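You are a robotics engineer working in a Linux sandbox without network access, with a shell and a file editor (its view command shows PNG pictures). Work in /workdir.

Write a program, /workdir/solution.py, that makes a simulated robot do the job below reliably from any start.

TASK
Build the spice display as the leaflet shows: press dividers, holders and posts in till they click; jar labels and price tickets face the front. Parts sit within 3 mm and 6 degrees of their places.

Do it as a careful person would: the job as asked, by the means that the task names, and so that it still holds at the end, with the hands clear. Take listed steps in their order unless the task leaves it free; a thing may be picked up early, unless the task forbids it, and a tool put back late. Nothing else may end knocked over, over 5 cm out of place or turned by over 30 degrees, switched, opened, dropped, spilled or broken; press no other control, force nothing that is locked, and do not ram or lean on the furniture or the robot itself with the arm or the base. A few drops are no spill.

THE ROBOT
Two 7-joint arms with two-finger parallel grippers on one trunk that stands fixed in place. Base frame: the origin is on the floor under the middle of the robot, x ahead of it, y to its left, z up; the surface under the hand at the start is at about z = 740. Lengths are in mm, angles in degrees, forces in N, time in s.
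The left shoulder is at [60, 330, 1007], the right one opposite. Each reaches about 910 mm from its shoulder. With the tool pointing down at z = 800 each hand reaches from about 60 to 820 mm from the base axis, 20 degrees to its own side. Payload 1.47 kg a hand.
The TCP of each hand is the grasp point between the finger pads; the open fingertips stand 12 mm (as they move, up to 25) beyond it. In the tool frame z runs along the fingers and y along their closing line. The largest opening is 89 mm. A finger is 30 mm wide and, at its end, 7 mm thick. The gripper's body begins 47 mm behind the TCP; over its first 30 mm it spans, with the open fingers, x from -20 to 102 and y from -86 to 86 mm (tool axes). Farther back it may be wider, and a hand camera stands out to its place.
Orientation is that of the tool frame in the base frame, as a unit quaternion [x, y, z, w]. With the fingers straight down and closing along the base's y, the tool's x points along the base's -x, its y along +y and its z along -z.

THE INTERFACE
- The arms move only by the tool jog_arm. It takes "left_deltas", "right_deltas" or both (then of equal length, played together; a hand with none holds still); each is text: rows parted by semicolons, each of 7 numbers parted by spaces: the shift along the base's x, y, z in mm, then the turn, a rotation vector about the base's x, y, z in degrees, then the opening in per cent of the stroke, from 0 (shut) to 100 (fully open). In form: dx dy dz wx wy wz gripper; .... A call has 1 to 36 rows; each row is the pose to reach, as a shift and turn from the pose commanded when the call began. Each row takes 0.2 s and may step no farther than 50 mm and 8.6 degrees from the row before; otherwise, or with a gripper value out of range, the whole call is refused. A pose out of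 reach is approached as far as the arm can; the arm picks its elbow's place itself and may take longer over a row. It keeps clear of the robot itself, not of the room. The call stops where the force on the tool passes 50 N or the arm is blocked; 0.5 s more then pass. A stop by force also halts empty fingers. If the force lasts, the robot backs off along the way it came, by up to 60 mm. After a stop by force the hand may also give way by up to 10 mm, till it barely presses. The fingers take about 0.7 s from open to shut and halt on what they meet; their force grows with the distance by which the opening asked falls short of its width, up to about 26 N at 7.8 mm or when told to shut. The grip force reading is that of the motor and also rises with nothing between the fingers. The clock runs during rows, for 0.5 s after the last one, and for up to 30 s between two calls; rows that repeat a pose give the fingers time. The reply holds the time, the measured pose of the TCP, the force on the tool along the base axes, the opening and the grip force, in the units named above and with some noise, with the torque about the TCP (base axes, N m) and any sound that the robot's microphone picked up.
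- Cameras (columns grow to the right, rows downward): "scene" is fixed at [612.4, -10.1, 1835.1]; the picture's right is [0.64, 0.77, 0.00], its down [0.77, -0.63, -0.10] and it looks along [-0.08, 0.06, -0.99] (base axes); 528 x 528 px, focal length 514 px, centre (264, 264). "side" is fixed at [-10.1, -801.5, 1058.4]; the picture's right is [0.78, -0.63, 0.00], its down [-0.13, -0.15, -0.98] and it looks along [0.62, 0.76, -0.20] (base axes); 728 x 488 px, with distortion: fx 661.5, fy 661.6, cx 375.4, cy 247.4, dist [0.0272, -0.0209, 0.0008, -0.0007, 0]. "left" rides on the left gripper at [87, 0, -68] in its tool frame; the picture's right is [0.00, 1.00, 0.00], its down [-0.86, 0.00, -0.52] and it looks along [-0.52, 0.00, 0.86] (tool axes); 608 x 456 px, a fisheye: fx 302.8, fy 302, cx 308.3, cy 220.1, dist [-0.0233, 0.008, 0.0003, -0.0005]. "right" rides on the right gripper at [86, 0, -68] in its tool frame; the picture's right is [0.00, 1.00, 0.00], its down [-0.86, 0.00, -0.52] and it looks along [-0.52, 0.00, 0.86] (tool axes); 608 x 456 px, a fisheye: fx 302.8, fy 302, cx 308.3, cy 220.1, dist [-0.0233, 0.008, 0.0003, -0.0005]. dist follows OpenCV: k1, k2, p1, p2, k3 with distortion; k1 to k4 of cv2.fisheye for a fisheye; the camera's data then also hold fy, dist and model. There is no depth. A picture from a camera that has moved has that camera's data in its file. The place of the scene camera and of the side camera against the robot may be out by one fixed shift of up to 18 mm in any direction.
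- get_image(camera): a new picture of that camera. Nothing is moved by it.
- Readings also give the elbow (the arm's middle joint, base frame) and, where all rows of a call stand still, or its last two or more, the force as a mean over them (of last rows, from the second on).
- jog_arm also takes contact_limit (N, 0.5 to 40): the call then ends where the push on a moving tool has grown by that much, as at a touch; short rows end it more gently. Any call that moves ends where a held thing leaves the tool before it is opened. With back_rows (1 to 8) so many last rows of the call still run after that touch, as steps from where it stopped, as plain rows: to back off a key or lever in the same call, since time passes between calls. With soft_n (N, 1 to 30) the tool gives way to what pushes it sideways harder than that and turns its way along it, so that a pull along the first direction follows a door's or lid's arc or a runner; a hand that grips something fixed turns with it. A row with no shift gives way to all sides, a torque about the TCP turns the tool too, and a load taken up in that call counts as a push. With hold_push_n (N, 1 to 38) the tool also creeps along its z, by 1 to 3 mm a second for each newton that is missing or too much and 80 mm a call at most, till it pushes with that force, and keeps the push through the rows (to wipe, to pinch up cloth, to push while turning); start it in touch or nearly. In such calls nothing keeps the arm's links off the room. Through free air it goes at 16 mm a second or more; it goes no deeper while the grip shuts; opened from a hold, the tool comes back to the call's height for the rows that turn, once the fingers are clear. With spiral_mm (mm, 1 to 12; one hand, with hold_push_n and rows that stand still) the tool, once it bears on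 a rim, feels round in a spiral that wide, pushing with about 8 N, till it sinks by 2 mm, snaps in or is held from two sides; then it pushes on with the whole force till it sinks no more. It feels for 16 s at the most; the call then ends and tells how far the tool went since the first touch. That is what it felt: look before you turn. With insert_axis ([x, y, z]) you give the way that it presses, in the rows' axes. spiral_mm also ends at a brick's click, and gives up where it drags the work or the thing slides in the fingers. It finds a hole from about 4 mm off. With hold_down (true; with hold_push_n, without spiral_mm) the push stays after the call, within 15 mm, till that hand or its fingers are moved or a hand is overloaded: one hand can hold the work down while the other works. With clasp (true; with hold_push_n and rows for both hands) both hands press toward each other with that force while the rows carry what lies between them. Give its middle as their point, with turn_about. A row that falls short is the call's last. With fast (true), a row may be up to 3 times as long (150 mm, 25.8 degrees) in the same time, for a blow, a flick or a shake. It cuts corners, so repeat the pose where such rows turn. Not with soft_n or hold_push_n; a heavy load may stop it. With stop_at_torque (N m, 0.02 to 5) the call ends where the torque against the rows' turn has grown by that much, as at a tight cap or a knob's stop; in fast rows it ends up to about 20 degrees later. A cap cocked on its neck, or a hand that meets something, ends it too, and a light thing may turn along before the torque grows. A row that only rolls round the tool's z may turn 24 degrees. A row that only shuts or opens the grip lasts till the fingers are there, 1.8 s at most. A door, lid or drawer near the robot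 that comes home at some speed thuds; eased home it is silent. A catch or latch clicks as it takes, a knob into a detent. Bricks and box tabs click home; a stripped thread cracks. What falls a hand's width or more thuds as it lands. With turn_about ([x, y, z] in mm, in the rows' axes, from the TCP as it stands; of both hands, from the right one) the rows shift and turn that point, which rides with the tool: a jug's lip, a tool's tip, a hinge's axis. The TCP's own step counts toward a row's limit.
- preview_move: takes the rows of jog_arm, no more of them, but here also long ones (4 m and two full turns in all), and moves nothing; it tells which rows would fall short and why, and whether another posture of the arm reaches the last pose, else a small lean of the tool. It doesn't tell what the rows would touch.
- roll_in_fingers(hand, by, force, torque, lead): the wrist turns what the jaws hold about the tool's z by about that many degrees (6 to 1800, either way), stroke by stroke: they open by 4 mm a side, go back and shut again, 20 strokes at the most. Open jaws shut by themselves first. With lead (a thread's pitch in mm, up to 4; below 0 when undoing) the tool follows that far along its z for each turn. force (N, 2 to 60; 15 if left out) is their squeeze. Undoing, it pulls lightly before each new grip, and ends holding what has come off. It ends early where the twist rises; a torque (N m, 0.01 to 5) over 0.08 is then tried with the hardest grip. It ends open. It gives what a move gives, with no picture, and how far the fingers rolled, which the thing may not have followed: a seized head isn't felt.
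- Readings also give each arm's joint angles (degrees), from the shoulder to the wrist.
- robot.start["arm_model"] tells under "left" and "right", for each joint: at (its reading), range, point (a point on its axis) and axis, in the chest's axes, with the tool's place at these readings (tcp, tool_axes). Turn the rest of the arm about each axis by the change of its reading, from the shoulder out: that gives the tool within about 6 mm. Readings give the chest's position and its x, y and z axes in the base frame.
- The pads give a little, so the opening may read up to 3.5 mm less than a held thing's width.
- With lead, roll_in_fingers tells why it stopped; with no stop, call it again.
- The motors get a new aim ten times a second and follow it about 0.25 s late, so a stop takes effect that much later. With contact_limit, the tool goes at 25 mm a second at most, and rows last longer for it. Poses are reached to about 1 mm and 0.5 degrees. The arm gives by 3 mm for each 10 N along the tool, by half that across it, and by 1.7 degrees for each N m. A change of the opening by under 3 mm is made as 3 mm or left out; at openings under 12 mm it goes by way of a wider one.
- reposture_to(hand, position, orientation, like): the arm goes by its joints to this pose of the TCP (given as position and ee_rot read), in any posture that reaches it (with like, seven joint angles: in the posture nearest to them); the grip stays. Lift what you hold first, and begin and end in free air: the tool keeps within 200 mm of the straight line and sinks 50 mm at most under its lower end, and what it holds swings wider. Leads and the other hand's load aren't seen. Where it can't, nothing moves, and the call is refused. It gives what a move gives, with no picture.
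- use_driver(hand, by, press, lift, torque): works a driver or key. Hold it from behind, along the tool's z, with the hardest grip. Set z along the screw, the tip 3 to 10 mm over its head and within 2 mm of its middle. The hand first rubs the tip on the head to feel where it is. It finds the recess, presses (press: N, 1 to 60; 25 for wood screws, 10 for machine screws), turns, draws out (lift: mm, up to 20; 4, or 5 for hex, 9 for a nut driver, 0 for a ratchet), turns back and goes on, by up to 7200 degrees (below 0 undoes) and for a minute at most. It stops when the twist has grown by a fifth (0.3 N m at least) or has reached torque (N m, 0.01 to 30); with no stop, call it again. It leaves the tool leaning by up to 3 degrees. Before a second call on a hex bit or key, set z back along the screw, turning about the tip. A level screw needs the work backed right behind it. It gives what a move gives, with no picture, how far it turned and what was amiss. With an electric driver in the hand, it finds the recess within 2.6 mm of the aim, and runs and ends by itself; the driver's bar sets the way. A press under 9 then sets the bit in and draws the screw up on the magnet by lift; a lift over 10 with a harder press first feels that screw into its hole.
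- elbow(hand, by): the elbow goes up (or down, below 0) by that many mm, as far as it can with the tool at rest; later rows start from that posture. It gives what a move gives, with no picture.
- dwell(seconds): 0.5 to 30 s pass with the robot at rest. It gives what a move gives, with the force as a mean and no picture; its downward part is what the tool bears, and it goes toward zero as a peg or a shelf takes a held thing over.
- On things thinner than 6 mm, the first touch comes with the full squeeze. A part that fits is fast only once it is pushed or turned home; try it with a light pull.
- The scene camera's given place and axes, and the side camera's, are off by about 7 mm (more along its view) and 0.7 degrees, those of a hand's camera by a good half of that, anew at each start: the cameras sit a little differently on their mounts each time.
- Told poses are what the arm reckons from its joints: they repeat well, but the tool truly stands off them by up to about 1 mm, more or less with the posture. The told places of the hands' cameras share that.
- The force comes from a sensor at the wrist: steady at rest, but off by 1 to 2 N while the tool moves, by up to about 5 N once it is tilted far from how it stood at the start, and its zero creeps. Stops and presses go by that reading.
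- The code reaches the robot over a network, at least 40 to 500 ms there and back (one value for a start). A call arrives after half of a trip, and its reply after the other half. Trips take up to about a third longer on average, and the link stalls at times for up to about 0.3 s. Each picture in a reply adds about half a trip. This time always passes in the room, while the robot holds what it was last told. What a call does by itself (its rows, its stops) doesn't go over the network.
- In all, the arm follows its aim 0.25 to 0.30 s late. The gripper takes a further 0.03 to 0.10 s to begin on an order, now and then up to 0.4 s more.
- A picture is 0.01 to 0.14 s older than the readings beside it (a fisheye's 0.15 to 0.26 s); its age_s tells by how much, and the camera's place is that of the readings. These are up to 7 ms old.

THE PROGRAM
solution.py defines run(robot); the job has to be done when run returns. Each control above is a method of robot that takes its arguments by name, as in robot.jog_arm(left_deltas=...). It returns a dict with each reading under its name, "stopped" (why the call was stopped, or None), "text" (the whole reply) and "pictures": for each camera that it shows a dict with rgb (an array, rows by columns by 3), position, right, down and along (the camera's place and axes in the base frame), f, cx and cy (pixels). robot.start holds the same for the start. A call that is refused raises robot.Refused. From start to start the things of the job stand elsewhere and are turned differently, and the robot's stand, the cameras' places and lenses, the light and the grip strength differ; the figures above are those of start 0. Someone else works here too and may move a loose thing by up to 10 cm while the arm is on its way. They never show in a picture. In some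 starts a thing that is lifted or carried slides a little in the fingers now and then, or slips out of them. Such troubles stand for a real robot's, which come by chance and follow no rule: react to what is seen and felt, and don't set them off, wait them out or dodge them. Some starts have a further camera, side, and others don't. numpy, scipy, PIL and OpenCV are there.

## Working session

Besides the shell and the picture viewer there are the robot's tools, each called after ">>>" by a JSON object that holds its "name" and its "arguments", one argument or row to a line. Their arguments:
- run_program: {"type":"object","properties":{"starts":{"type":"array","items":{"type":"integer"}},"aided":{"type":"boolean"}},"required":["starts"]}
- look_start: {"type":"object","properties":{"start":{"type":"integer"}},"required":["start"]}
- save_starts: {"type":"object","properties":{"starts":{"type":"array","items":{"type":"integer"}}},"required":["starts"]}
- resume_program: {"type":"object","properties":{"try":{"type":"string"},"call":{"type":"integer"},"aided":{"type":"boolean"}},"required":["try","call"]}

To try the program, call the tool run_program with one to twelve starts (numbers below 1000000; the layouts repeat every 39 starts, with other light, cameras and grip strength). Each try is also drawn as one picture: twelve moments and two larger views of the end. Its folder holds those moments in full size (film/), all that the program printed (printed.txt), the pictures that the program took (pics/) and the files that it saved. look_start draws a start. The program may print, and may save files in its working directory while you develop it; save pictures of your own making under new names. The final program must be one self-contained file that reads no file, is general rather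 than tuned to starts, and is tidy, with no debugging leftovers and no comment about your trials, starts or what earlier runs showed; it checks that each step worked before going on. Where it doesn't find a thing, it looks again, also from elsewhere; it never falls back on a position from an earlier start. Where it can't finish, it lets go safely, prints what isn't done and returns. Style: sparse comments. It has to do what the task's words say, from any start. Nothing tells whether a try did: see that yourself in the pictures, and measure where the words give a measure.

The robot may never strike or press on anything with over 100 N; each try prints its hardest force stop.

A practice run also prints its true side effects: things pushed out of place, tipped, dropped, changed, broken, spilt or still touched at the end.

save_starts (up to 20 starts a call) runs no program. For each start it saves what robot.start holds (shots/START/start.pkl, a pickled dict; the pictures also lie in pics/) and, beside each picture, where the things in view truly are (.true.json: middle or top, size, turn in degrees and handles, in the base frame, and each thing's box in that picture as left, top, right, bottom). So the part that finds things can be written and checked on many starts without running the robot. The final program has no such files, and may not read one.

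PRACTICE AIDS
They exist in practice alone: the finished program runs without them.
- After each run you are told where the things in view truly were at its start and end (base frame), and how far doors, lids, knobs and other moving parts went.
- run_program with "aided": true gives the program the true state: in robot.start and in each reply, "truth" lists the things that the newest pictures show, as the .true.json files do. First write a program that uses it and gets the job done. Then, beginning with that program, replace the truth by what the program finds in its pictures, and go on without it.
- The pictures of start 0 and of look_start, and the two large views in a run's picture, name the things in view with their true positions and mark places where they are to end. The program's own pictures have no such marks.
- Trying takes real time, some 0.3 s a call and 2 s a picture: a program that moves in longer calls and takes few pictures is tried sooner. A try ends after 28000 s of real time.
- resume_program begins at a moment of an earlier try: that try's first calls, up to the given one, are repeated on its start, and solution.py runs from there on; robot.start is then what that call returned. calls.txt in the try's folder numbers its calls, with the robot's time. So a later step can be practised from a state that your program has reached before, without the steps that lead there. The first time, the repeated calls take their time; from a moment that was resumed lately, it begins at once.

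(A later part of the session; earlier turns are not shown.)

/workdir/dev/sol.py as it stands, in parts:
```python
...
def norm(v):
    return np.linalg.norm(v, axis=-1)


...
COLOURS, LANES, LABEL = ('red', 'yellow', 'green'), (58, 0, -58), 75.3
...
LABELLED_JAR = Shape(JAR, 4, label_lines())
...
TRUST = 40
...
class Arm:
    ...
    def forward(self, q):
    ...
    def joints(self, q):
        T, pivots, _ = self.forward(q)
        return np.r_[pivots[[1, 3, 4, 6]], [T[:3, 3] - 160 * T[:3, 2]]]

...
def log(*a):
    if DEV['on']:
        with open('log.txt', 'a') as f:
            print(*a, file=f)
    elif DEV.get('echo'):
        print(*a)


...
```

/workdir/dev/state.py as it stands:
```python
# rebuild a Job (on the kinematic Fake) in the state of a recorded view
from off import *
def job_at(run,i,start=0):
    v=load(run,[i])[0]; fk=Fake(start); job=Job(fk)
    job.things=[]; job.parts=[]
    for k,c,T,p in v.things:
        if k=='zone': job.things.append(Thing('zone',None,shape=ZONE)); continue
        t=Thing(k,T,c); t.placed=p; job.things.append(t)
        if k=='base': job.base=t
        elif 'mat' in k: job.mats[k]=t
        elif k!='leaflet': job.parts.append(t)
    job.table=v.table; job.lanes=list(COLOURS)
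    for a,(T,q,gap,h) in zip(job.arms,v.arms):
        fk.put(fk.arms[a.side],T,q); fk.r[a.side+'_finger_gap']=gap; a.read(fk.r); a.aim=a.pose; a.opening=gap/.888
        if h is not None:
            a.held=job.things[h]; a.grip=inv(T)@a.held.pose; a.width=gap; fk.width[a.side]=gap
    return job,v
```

```bash
cd /workdir
f() { sed -E 's/ q\[[^]]*\]//' | grep -vE '^(fit|sight)|view' | cut -c1-260; }; grep -h -B3 -A1 'TROUBLE' runs/012_start*/log.txt | f; echo; grep -h -B1 '^seat post' runs/012_start*/log.txt | f
```

```text
seat post True (640.7 92.0 753.9 y29.7 t0.9) (636.5 90.1 757.7 y29.9 t0.0)
  #151 t403 jog r (635.5 90.9 868.6 y-150 t15) F[ 0.3  0.3 -0.1] g28.8   
  #152 t406 jog r (634.0 90.7 921.7 y-150 t14) F[ 0.  -0.1 -0.3] g28.8   
TROUBLE the right arm fell short
plan post (640.7 92.0 753.9 y29.7 t0.9) 0.0 left (639.1 91.2 864.9 y150 t1) 39 left (636.5 90.1 868.7 y150 t0) 29
--
  #372 t963 jog l (547.4 390.0 854.0 y157 t1) F[-0.6  0.  -1.2] g45.6 25  
  #373 t970 jog l (589.4 67.9 898.6 y180 t0) F[-0.8  0.  -1.2] g45.6   
  #374 t977 jog r (383.2 -81.0 955.1 y-106 t40) F[0.3 0.5 0.3] g68.4   right hand out of reach, approached as far as the arm can: row 22 (row 22: the arm would meet the other arm; short by 2.0 mm and 9.0 degrees)
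TROUBLE the right arm fell short
plan red jar (589.7 67.9 808.9 y-0.2 t0.1) 0.0 left (589.4 67.9 898.9 y180 t0) None left (589.0 68.2 847.7 y180 t0) 62
  #375 t979 jog r (382.4 -81.9 955.0 y-106 t40) F[0.7 0.  0.3] g68.4   right hand out of reach, approached as far as the arm can: row 1 (row 1: the arm would meet the other arm; short by 5.0 mm and 2.0 degrees)
TROUBLE the right arm fell short
plan red jar (589.7 67.9 808.8 y-0.2 t0.1) 0.18 left (589.4 67.9 898.8 y180 t0) None left (481.9 398.1 841.7 y180 t0) 62
--
seat post True (688.8 141.8 753.1 y29.5 t0.9) (685.9 139.9 757.7 y29.9 t0.0)
  #146 t353 jog r (680.8 137.4 867.2 y-150 t31) F[-0.3  0.3 -0.1] g28.3   
  #147 t356 jog r (680.2 137.7 922.5 y-150 t30) F[ 0.2 -0.1 -0.2] g28.8   
TROUBLE the right arm fell short
plan post (688.8 141.8 753.1 y29.5 t0.9) 0.01 left (687.6 140.6 864.1 y150 t1) 39 left (685.9 139.9 868.7 y150 t0) 29
--
  #447 t963 jog l (696.9 440.5 855.2 y158 t1) F[ 0.3  0.4 -2. ] g45.3 25  
  #448 t968 jog r (499.8 -399.9 1016.7 y-180 t0) F[-0.8  0.5 -0.6] g24.8   
  #449 t969 jog l (697.1 439.6 925.2 y158 t0) F[ 0.1  0.4 -0.9] g0.0  row 6 (left hand): the held thing left the tool 
TROUBLE the green jar slipped out of the fingers
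  #450 t971 jog l (697.1 439.7 925.2 y158 t0) F[ 0.   0.3 -0.8] g62.3   
--
  #294 t704 jog r (500.6 -400.4 1016.9 y-180 t0) F[0.8 0.6 0.1] g24.9   
  #295 t706 rep r (500.6 -400.2 1016.9 y-180 t0) F[0.7 0.5 0.3] g24.9   
  #296 t708 jog l (453.1 229.1 863.9 y93 t0) F[-0.3 -0.1  0.2] g0.0  row 5 (left hand): the held thing left the tool 
TROUBLE the red ticket slipped out of the fingers
  #297 t709 jog l (453.3 229.1 863.8 y93 t0) F[-0.4 -0.2  0.1] g17.9   

  #150 t400 jog r (636.5 91.7 868.7 y-150 t15) F[-3.9 -4.  19. ] g12.7 22  heard: snap
seat post True (640.7 92.0 753.9 y29.7 t0.9) (636.5 90.1 757.7 y29.9 t0.0)
--
  #169 t448 jog l (635.2 91.4 864.1 y150 t0) F[-4.4  2.8  2.5] g12.7 22 row 22 (left hand): touch heard: snap
seat post True (637.4 90.4 755.7 y29.8 t0.2) (636.5 90.1 757.7 y29.9 t0.0)
--
  #188 t494 jog r (636.6 -68.1 868.8 y-150 t0) F[-3.4 -2.1  1.8] g12.7 22 row 22 (right hand): touch heard: snap
seat post True (637.3 -69.6 756.7 y29.8 t0.3) (636.1 -69.9 757.7 y29.9 t0.0)
--
  #145 t351 jog r (682.3 138.3 867.3 y-150 t31) F[-5.7 -5.7 16. ] g12.9 22  heard: snap
seat post True (688.8 141.8 753.1 y29.5 t0.9) (685.9 139.9 757.7 y29.9 t0.0)
--
  #164 t394 jog l (685.9 141.0 862.8 y149 t1) F[-1.8  2.2  0.1] g12.9 22 row 23 (left hand): touch heard: snap
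seat post True (686.8 140.1 755.5 y29.8 t0.3) (685.9 139.9 757.7 y29.9 t0.0)
--
  #187 t439 jog r (683.6 -20.3 873.8 y-150 t15) F[-3.4 -2.5  1.8] g12.4 22 row 25 (right hand): touch heard: snap
seat post True (687.9 -19.6 753.8 y29.8 t0.6) (685.6 -20.1 757.7 y29.9 t0.0)
--
  #172 t430 jog r (634.7 90.2 868.5 y-150 t15) F[-1.5 -1.2  1.7] g12.9 22 row 25 (right hand): touch heard: snap
seat post True (638.6 91.3 754.1 y29.6 t0.8) (635.8 90.1 757.8 y29.9 t0.0)
--
  #192 t471 jog r (637.5 -68.7 869.2 y-151 t1) F[-2.7 -1.4  1.9] g12.9 22 row 21 (right hand): touch heard: snap
seat post True (637.3 -70.2 756.9 y29.6 t0.5) (635.6 -69.9 757.8 y29.9 t0.0)
--
  #137 t334 jog r (731.6 38.7 867.9 y-150 t30) F[-2.  -0.8  0.1] g12.9 22 row 23 (right hand): touch heard: snap
seat post True (739.4 42.3 755.1 y29.8 t0.8) (736.2 40.0 758.2 y29.9 t0.0)
--
  #157 t369 jog r (734.6 -119.3 868.6 y180 t15) F[-3.5 -1.4  1.7] g12.9 22 row 25 (right hand): touch heard: snap
seat post True (738.0 -120.5 755.7 y-0.2 t0.6) (735.9 -120.0 758.2 y-0.1 t0.0)
```

```bash
cd /workdir; grep -ho 'would meet.*' runs/012_start*/log.txt | cut -c1-300 | head -3; grep -h 'snap' runs/012_start*/log.txt | sed -E 's/.*(heard.*)/\1/' | sort | uniq -c; grep -ho 'heard: .*' runs/01*/log.txt | sort | uniq -c; head -c 600 runs/012_start13/calls.txt; grep -c . runs/012_start13/calls.txt
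```

```text
would meet the other arm; short by 2.0 mm and 9.0 degrees)
would meet the other arm; short by 5.0 mm and 2.0 degrees)
     38 heard: snap
      2 heard: pop
     38 heard: snap
1 5.3 s jog_arm
2 6.8 s jog_arm
3 8.7 s reposture_to
4 14.1 s jog_arm
5 15.6 s jog_arm
6 17.5 s reposture_to
7 17.6 s get_image
8 23.4 s jog_arm
9 23.5 s get_image
10 26.8 s jog_arm
11 26.9 s get_image
12 32.6 s jog_arm
13 35.9 s jog_arm
14 36.1 s get_image
15 41.5 s jog_arm
16 42.8 s jog_arm
17 44.9 s reposture_to
18 49.8 s jog_arm
19 49.9 s get_image
20 53.0 s jog_arm
21 53.1 s get_image
22 56.8 s jog_arm
23 56.9 s get_image
24 60.3 s jog_arm
25 60.4 s get_image
26 66.1 s jog_arm
27 71.4 s jog_arm
28 71.5 s get_image
29 75.1 s jog_arm
30 75.2 s get_image
31 82.2 s jog_arm
32 87.2 s jog_arm
3557
```

```bash
cd /workdir; grep -E '^  #37[2-8] ' runs/012_start0/log.txt | cut -c1-150; cd dev; cat > k1.py <<'E'
from state import *
import re
def seg(a,b,c,d):
    P=np.linspace(a,b,40);Q=np.linspace(c,d,40); return norm(P[:,None]-Q).min()
job,v=job_at('012_start0',115)
L,R=job.arms
import glob
best=[]
for run in ['012_start0','012_start13','012_start17','012_start2']:
    q={}
    for l in open(f'../runs/{run}/log.txt'):
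        m=re.match(r'  #(\d+) t\S+ \S+ ([lr]) .* q(\[[^]]*\])',l)
        if m:
            q[m[2]]=np.radians(eval(m[3]))
            if len(q)==2:
                A,B=[np.r_[a.joints(q[s]),[a.forward(q[s])[0][:3,3]]] for a,s in((L,'l'),(R,'r'))]
                D=np.array([[seg(A[i],A[i+1],B[j],B[j+1]) for j in range(1,5)] for i in range(1,5)])
                best.append((D[:3,:3].min(),run,m[1],'meet' in l,D))
best.sort(key=lambda b:b[0]); last=None
for d,run,n,meet,D in best[:40]:
    if last is None or abs(d-last)>.8 or meet: print(round(d),run,n,meet,D.round().astype(int).tolist()); last=d
E
python3 k1.py | head -16
```

```text
  #372 t963 jog l (547.4 390.0 854.0 y157 t1) F[-0.6  0.  -1.2] g45.6 q[-5, 12, -2, 122, 0, 46, -30] 25  
  #373 t970 jog l (589.4 67.9 898.6 y180 t0) F[-0.8  0.  -1.2] g45.6 q[19, 27, 9, 93, -5, 61, 29]   
  #374 t977 jog r (383.2 -81.0 955.1 y-106 t40) F[0.3 0.5 0.3] g68.4 q[13, 24, 42, 96, -26, 106, -15]   right hand out of reach, approached as far as 
  #375 t979 jog r (382.4 -81.9 955.0 y-106 t40) F[0.7 0.  0.3] g68.4 q[13, 24, 42, 96, -26, 106, -14]   right hand out of reach, approached as far as 
  #376 t986 jog l (482.1 398.4 861.2 y180 t0) F[-0.5  0.  -1.1] g45.6 q[-15, 1, 6, 135, 0, 44, -9]   
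  #377 t990 jog l (481.9 397.9 840.9 y180 t0) F[-0.6  0.3  0.2] g45.6 q[-15, 3, 6, 136, -1, 41, -9] 3 row 16 (left hand): touch 
  #378 t992 jog l (481.9 397.9 840.9 y180 t0) F[-0.5  0.1  0.2] g62.4 q[-15, 3, 6, 136, -1, 41, -9]   
132 012_start0 374 True [[133, 132, 150, 150], [157, 147, 152, 152], [239, 186, 183, 183], [239, 186, 183, 183]]
132 012_start0 375 True [[133, 132, 150, 150], [157, 147, 152, 152], [239, 186, 183, 183], [239, 186, 183, 183]]
138 012_start0 312 False [[199, 138, 138, 136], [222, 148, 148, 120], [288, 205, 205, 121], [288, 205, 205, 108]]
141 012_start17 395 False [[222, 141, 141, 138], [236, 149, 149, 118], [294, 201, 201, 118], [294, 201, 201, 104]]
142 012_start17 355 False [[183, 144, 142, 142], [244, 191, 191, 171], [324, 260, 260, 179], [324, 260, 260, 168]]
144 012_start0 311 False [[199, 144, 144, 143], [217, 151, 151, 126], [280, 199, 199, 126], [280, 199, 199, 104]]
145 012_start17 366 False [[217, 145, 145, 142], [235, 153, 153, 121], [297, 206, 206, 122], [297, 206, 206, 107]]
146 012_start0 391 False [[148, 146, 162, 162], [163, 155, 160, 160], [234, 185, 182, 182], [234, 185, 182, 182]]
147 012_start2 275 False [[225, 147, 147, 146], [272, 186, 186, 150], [343, 254, 254, 158], [343, 254, 254, 153]]
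148 012_start13 290 False [[229, 148, 148, 140], [245, 157, 157, 120], [304, 211, 211, 121], [304, 211, 211, 111]]
149 012_start13 336 False [[221, 149, 149, 148], [241, 162, 162, 132], [301, 216, 216, 133], [301, 216, 216, 120]]
150 012_start0 341 False [[221, 150, 150, 146], [235, 157, 157, 124], [292, 206, 206, 124], [292, 206, 206, 109]]
151 012_start2 296 False [[244, 151, 151, 146], [276, 181, 181, 138], [343, 247, 247, 145], [343, 247, 247, 143]]
152 012_start17 356 False [[216, 152, 152, 152], [232, 160, 160, 133], [291, 205, 205, 133], [291, 205, 205, 109]]
153 012_start2 295 False [[243, 153, 153, 150], [273, 181, 181, 143], [338, 244, 244, 148], [338, 244, 244, 144]]
154 012_start17 397 False [[223, 154, 154, 154], [232, 158, 158, 134], [281, 194, 194, 134], [281, 194, 194, 102]]
```

```bash
cd /workdir; f() { sed -E 's/ q\[[^]]*\]//' | grep -vE '^(fit|sight)' | cut -c1-200; }; grep -A22 'TROUBLE the red ticket' runs/012_start17/log.txt | f | head -14; grep -B12 'TROUBLE the red ticket' runs/012_start17/log.txt | f | head -8;  grep -A40 'TROUBLE the green jar' runs/012_start13/log.txt | f | grep -E '^(found|plan|print)'; grep -hE '^seat' -B1 runs/012_start*/log.txt | grep -A1 -E '^  #' | f | grep -B1 -E 'seat (ticket|[a-z]* ticket|sign|holder) False' | grep -v '^--' | cut -c1-250 | head -30
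```

```text
TROUBLE the red ticket slipped out of the fingers
  #297 t709 jog l (453.3 229.1 863.8 y93 t0) F[-0.4 -0.2  0.1] g17.9   
  #298 t711 jog l (452.8 229.1 903.6 y93 t0) F[-0.1  0.   0.1] g17.9 15  
  #299 t715 jog l (469.7 233.4 948.0 y15 t15) F[-0.1 -0.5 -0.3] g17.9   
  #300 view 94 left eye [ 411.  221. 1029.]
  #301 t721 jog l (459.3 270.4 940.7 y177 t22) F[-0.6  0.   0.3] g17.9   
  #302 t725 jog l (453.1 292.1 937.3 y-90 t10) F[ 0.  -0.4  0.3] g17.9   
  #303 view 95 left eye [457. 380. 986.]
  #290 t693 jog l (453.3 229.6 842.3 y93 t0) F[-0.2 -0.2  0. ] g27.7   
  #291 t696 jog l (453.1 229.4 801.5 y93 t0) F[-0.8 -0.5  0.3] g27.7 7  
  #292 t698 jog l (453.2 229.4 801.6 y93 t0) F[-0.4 -0.3  0.6] g2.0   
  #293 t699 jog l (453.2 228.9 815.8 y93 t0) F[-0.2 -0.3  0.4] g2.0 25  
  #294 t704 jog r (500.6 -400.4 1016.9 y-180 t0) F[0.8 0.6 0.1] g24.9   
  #295 t706 rep r (500.6 -400.2 1016.9 y-180 t0) F[0.7 0.5 0.3] g24.9   
  #296 t708 jog l (453.1 229.1 863.9 y93 t0) F[-0.3 -0.1  0.2] g0.0  row 5 (left hand): the held thing left the tool 
TROUBLE the red ticket slipped out of the fingers
print green jar (694.4 437.3 751.4 y-9.4 t0.3) 4.74
found green jar (694.4 437.3 751.4 y-9.4 t0.3) 1.06
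print green jar (694.4 437.3 751.4 y-9.4 t0.3) 4.66
plan green jar (694.4 437.3 751.4 y-9.4 t0.3) 0.26 left (694.9 437.4 840.8 y171 t0) 72 left (586.7 2.1 847.0 y180 t0) 62
  #207 t544 jog r (497.7 69.3 799.9 y90 t0) F[-0.9 -0.6  3.6] g9.1 22 row 14 (right hand): touch 
seat holder False (498.9 69.4 763.1 y-0.2 t0.4) (498.4 68.4 757.7 y-0.1 t0.0)
  #234 t604 jog r (497.5 11.6 800.5 y-90 t1) F[-0.5 -0.8  2.1] g9.1 22 row 12 (right hand): touch 
seat holder False (498.8 10.8 763.7 y-0.1 t0.2) (498.3 10.4 757.7 y-0.1 t0.0)
  #286 t746 jog l (497.4 -47.3 796.6 y90 t1) F[-1.8  0.9  3.5] g9.1 22 row 14 (left hand): touch 
seat holder False (497.9 -48.5 763.6 y179.8 t0.3) (498.1 -47.6 757.7 y179.9 t0.0)
  #215 t510 jog r (548.2 118.6 803.2 y90 t1) F[-0.2 -0.4  1.9] g9.2 22 row 16 (right hand): touch 
seat holder False (549.4 119.6 762.3 y0.5 t0.6) (547.9 118.1 757.7 y-0.1 t0.0)
  #245 t574 jog r (548.1 61.1 800.2 y-90 t0) F[-0.7 -0.3  1.9] g9.2 22 row 14 (right hand): touch 
seat holder False (548.6 60.4 764.2 y-0.4 t0.5) (547.8 60.1 757.7 y-0.1 t0.0)
  #312 t711 jog l (547.5 61.8 826.1 y92 t1) F[-0.1  0.2  0.6] g2.1 5 row 8 (left hand): touch 
seat yellow ticket False (548.8 60.1 775.1 y-0.2 t0.3) (547.8 60.1 759.7 y-0.1 t0.0)
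  #525 t1127 jog r (684.1 53.7 939.2 y-90 t30) F[ 0.3  1.  -0.6] g12.0 5 row 10 (right hand): touch 
seat sign False (687.2 59.3 884.6 y0.1 t0.7) (685.8 59.9 872.7 y-0.1 t0.0)
  #531 t1138 jog r (682.6 59.2 934.4 y-91 t25) F[-0.7  0.5  0.2] g12.0 8 3 [0, 0, -1] row 3 (right hand): it sank and bears again, or is held from two sides the right tool went since the first touch: 
seat sign False (686.8 60.6 879.8 y-1.1 t4.9) (685.8 59.9 872.7 y-0.1 t0.0)
  #540 t1149 jog r (681.3 53.3 942.0 y-91 t31) F[0.  0.6 0. ] g12.0 5 row 9 (right hand): touch 
seat sign False (686.5 60.0 886.4 y-0.4 t0.3) (685.8 59.9 872.7 y-0.1 t0.0)
  #210 t514 jog r (498.2 68.5 800.2 y90 t0) F[ 0.  -0.1  2.3] g9.2 22 row 14 (right hand): touch 
seat holder False (498.5 69.0 763.8 y-0.1 t0.3) (497.8 68.3 757.8 y-0.1 t0.0)
  #216 t539 jog r (498.6 68.0 800.2 y88 t1) F[-3.3 -3.4  8.5] g9.2 28 3 [0, 0, -1]  the right tool went since the first touch: [0.4, 0.4, -1.6]
seat holder False (499.3 68.1 763.9 y-4.1 t0.4) (497.8 68.3 757.8 y-0.1 t0.0)
  #222 t549 jog r (498.7 69.2 801.8 y92 t0) F[2.7 0.5 1.9] g9.2 30 row 17 (right hand): touch 
seat holder False (500.0 69.3 765.2 y-0.4 t0.4) (497.8 68.3 757.8 y-0.1 t0.0)
  #246 t600 jog r (498.0 11.4 799.9 y-90 t1) F[ 0.3 -0.1  2.9] g9.2 22 row 14 (right hand): touch 
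seat holder False (498.2 10.5 762.6 y0.3 t0.3) (497.7 10.3 757.8 y-0.1 t0.0)
  #327 t782 jog l (496.9 67.4 827.5 y93 t1) F[-0.3 -0.3  0.7] g2.0 5 row 7 (left hand): touch 
seat red ticket False (498.4 68.2 775.7 y-0.0 t0.3) (497.8 68.3 759.8 y-0.1 t0.0)
  #360 t850 jog l (498.3 8.9 828.4 y93 t1) F[ 0.5 -0.3  0.2] g2.0 5 row 7 (left hand): touch 
seat yellow ticket False (499.0 9.9 775.2 y-0.2 t0.3) (497.7 10.3 759.8 y-0.1 t0.0)
```

```bash
cd /workdir; for s in 0 13 17 2; do echo == $s; awk '/STEP holder 1/{p=1} /STEP red ticket/{p=0} p' runs/012_start$s/log.txt | grep -vE '^(fit|sight)|view' | sed -E 's/ q\[[^]]*\]//; s/row [0-9]+ \([a-z]+ hand\)://; s/it sank and bears again, or is held from two sides//; s/tool went since the first touch//; s/t[0-9]+ jog //' | grep -B2 -A1 '^seat' | grep -v '^--' | sed -E 's/^(seat holder [A-Za-z]+).*/\1/' | cut -c1-150; done | head -48
```

```text
== 0
  #206 r (497.3 69.0 805.3 y90 t0) F[-0.5 -0.2 -0.2] g9.1   
  #207 r (497.7 69.3 799.9 y90 t0) F[-0.9 -0.6  3.6] g9.1 22  touch 
seat holder False
  #208 r (497.6 68.5 812.0 y90 t1) F[0.1 0.3 0. ] g9.1 6  
  #212 r (496.9 68.4 804.7 y90 t0) F[-0.1 -0.1  0.1] g8.9   
  #213 r (497.3 69.0 793.2 y90 t1) F[0.2 0.5 0.4] g9.1 28 3 [0, 0, -1]   the right : [-0.4, -0.1, -6.1] heard: snap
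seat holder True
  #214 r (497.3 69.1 793.2 y90 t1) F[0.1 0.2 0.2] g25.2   
  #233 r (496.9 11.4 805.3 y-90 t1) F[-0.1  0.2 -0.4] g8.9   
  #234 r (497.5 11.6 800.5 y-90 t1) F[-0.5 -0.8  2.1] g9.1 22  touch 
seat holder False
  #235 r (496.7 11.6 811.6 y-90 t1) F[ 0.  -0.1 -0.1] g9.1 6  
  #239 r (497.1 11.5 805.5 y-90 t2) F[-0.2  0.  -0.1] g8.9   
  #240 r (497.5 11.8 794.0 y-90 t1) F[ 0.2 -0.7  1.2] g8.9 28 3 [0, 0, -1]   the right : [0.7, -0.3, -6.7] heard: snap
seat holder True
  #241 r (497.5 11.8 794.0 y-90 t1) F[ 0.4  0.1 -0.1] g25.2   
  #285 l (498.1 -46.5 801.3 y90 t2) F[-0.8  0.1  0.3] g8.9   
  #286 l (497.4 -47.3 796.6 y90 t1) F[-1.8  0.9  3.5] g9.1 22  touch 
seat holder False
  #287 l (497.9 -46.1 807.3 y90 t1) F[-0.7  0.3  0.5] g8.9 6  
  #291 l (497.7 -46.4 801.7 y90 t2) F[-0.4  0.2  0.2] g8.9   
  #292 l (496.2 -46.6 789.8 y90 t4) F[-0.6 -0.3  0.3] g9.1 28 3 [0, 0, -1]   the left : [-1.5, 0.7, -6.3] heard: snap
seat holder True
  #293 l (496.3 -46.6 789.9 y90 t4) F[-0.9  0.2  0.3] g25.2   
== 13
  #214 r (546.7 118.0 809.7 y89 t1) F[-0.1  0.1 -0.2] g8.7   
  #215 r (548.2 118.6 803.2 y90 t1) F[-0.2 -0.4  1.9] g9.2 22  touch 
seat holder False
  #216 r (546.8 117.7 816.4 y89 t1) F[-0.1  0.  -0.4] g9.2 6  
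  #226 r (546.8 117.9 807.5 y90 t1) F[-0.2  0.2 -0.2] g9.2   
  #227 r (547.2 118.1 796.6 y90 t0) F[ 0.1 -0.1 -0.1] g8.7 28 3 [0, 0, -1]   the right : [-0.2, 0.0, -6.1] heard: snap
seat holder True
  #228 r (548.3 118.7 796.3 y90 t0) F[-0.3  0.2 -0.2] g24.8   
  #244 r (547.5 60.6 805.0 y-90 t1) F[-0.5  0.1 -0.5] g8.7   
  #245 r (548.1 61.1 800.2 y-90 t0) F[-0.7 -0.3  1.9] g9.2 22  touch 
seat holder False
  #246 r (547.2 60.4 810.6 y-89 t1) F[-0.2  0.2 -0.3] g9.2 6  
  #250 r (546.7 61.0 804.7 y-90 t0) F[-0.3 -0.1 -0.7] g9.2   
  #251 r (547.1 60.8 793.5 y-90 t1) F[ 0.2 -0.1  0.3] g8.7 28 3 [0, 0, -1]   the right : [-0.5, 0.1, -6.3] heard: snap
seat holder True
  #252 r (547.9 61.2 793.0 y-90 t1) F[-0.2  0.1 -0.5] g24.8   
  #266 r (547.7 2.0 804.6 y-90 t0) F[-0.3  0.  -0.4] g8.7   
  #267 r (548.0 2.8 793.7 y-90 t0) F[-0.4  0.8  0.2] g8.7 22  touch heard: snap
seat holder True
  #268 r (547.8 2.4 793.0 y-90 t0) F[-0.3  0.1 -0.2] g24.8   
== 17
  #209 r (497.2 68.1 805.1 y90 t1) F[0.5 0.3 0. ] g8.7   
```

```bash
cd /workdir; wc -l src/*.py dev/*.py
```

```text
   283 src/a_shapes.py
   154 src/b_vision.py
   221 src/b_vision2.py
   195 src/b_vision3.py
   379 src/c_arms.py
   179 src/d_plan.py
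   193 src/e_look.py
   345 src/f_job.py
    37 dev/ba1.py
    36 dev/ba2.py
    14 dev/build.py
    48 dev/cam.py
    23 dev/fake.py
     9 dev/g1.py
    45 dev/h1.py
    23 dev/h2.py
    16 dev/h3.py
    13 dev/h4.py
    22 dev/h5.py
    20 dev/h6.py
     6 dev/h7.py
    22 dev/h8.py
    21 dev/h9.py
    89 dev/hooks.py
    20 dev/j1.py
     9 dev/j2.py
    23 dev/j3.py
    44 dev/j4.py
    16 dev/j5.py
    21 dev/k1.py
    24 dev/kin.py
    12 dev/layouts.py
    30 dev/leaf.py
    10 dev/lst.py
    16 dev/m1.py
     4 dev/m2.py
    51 dev/m3.py
    18 dev/mk9.py
    16 dev/mk9b.py
    22 dev/mont.py
    55 dev/off.py
    32 dev/rb.py
  2038 dev/sol.py
    17 dev/state.py
    60 dev/t_job.py
     9 dev/t_kin.py
    24 dev/t_plan.py
     8 dev/top.py
    25 dev/v.py
    24 dev/x_survey.py
  5021 total
```

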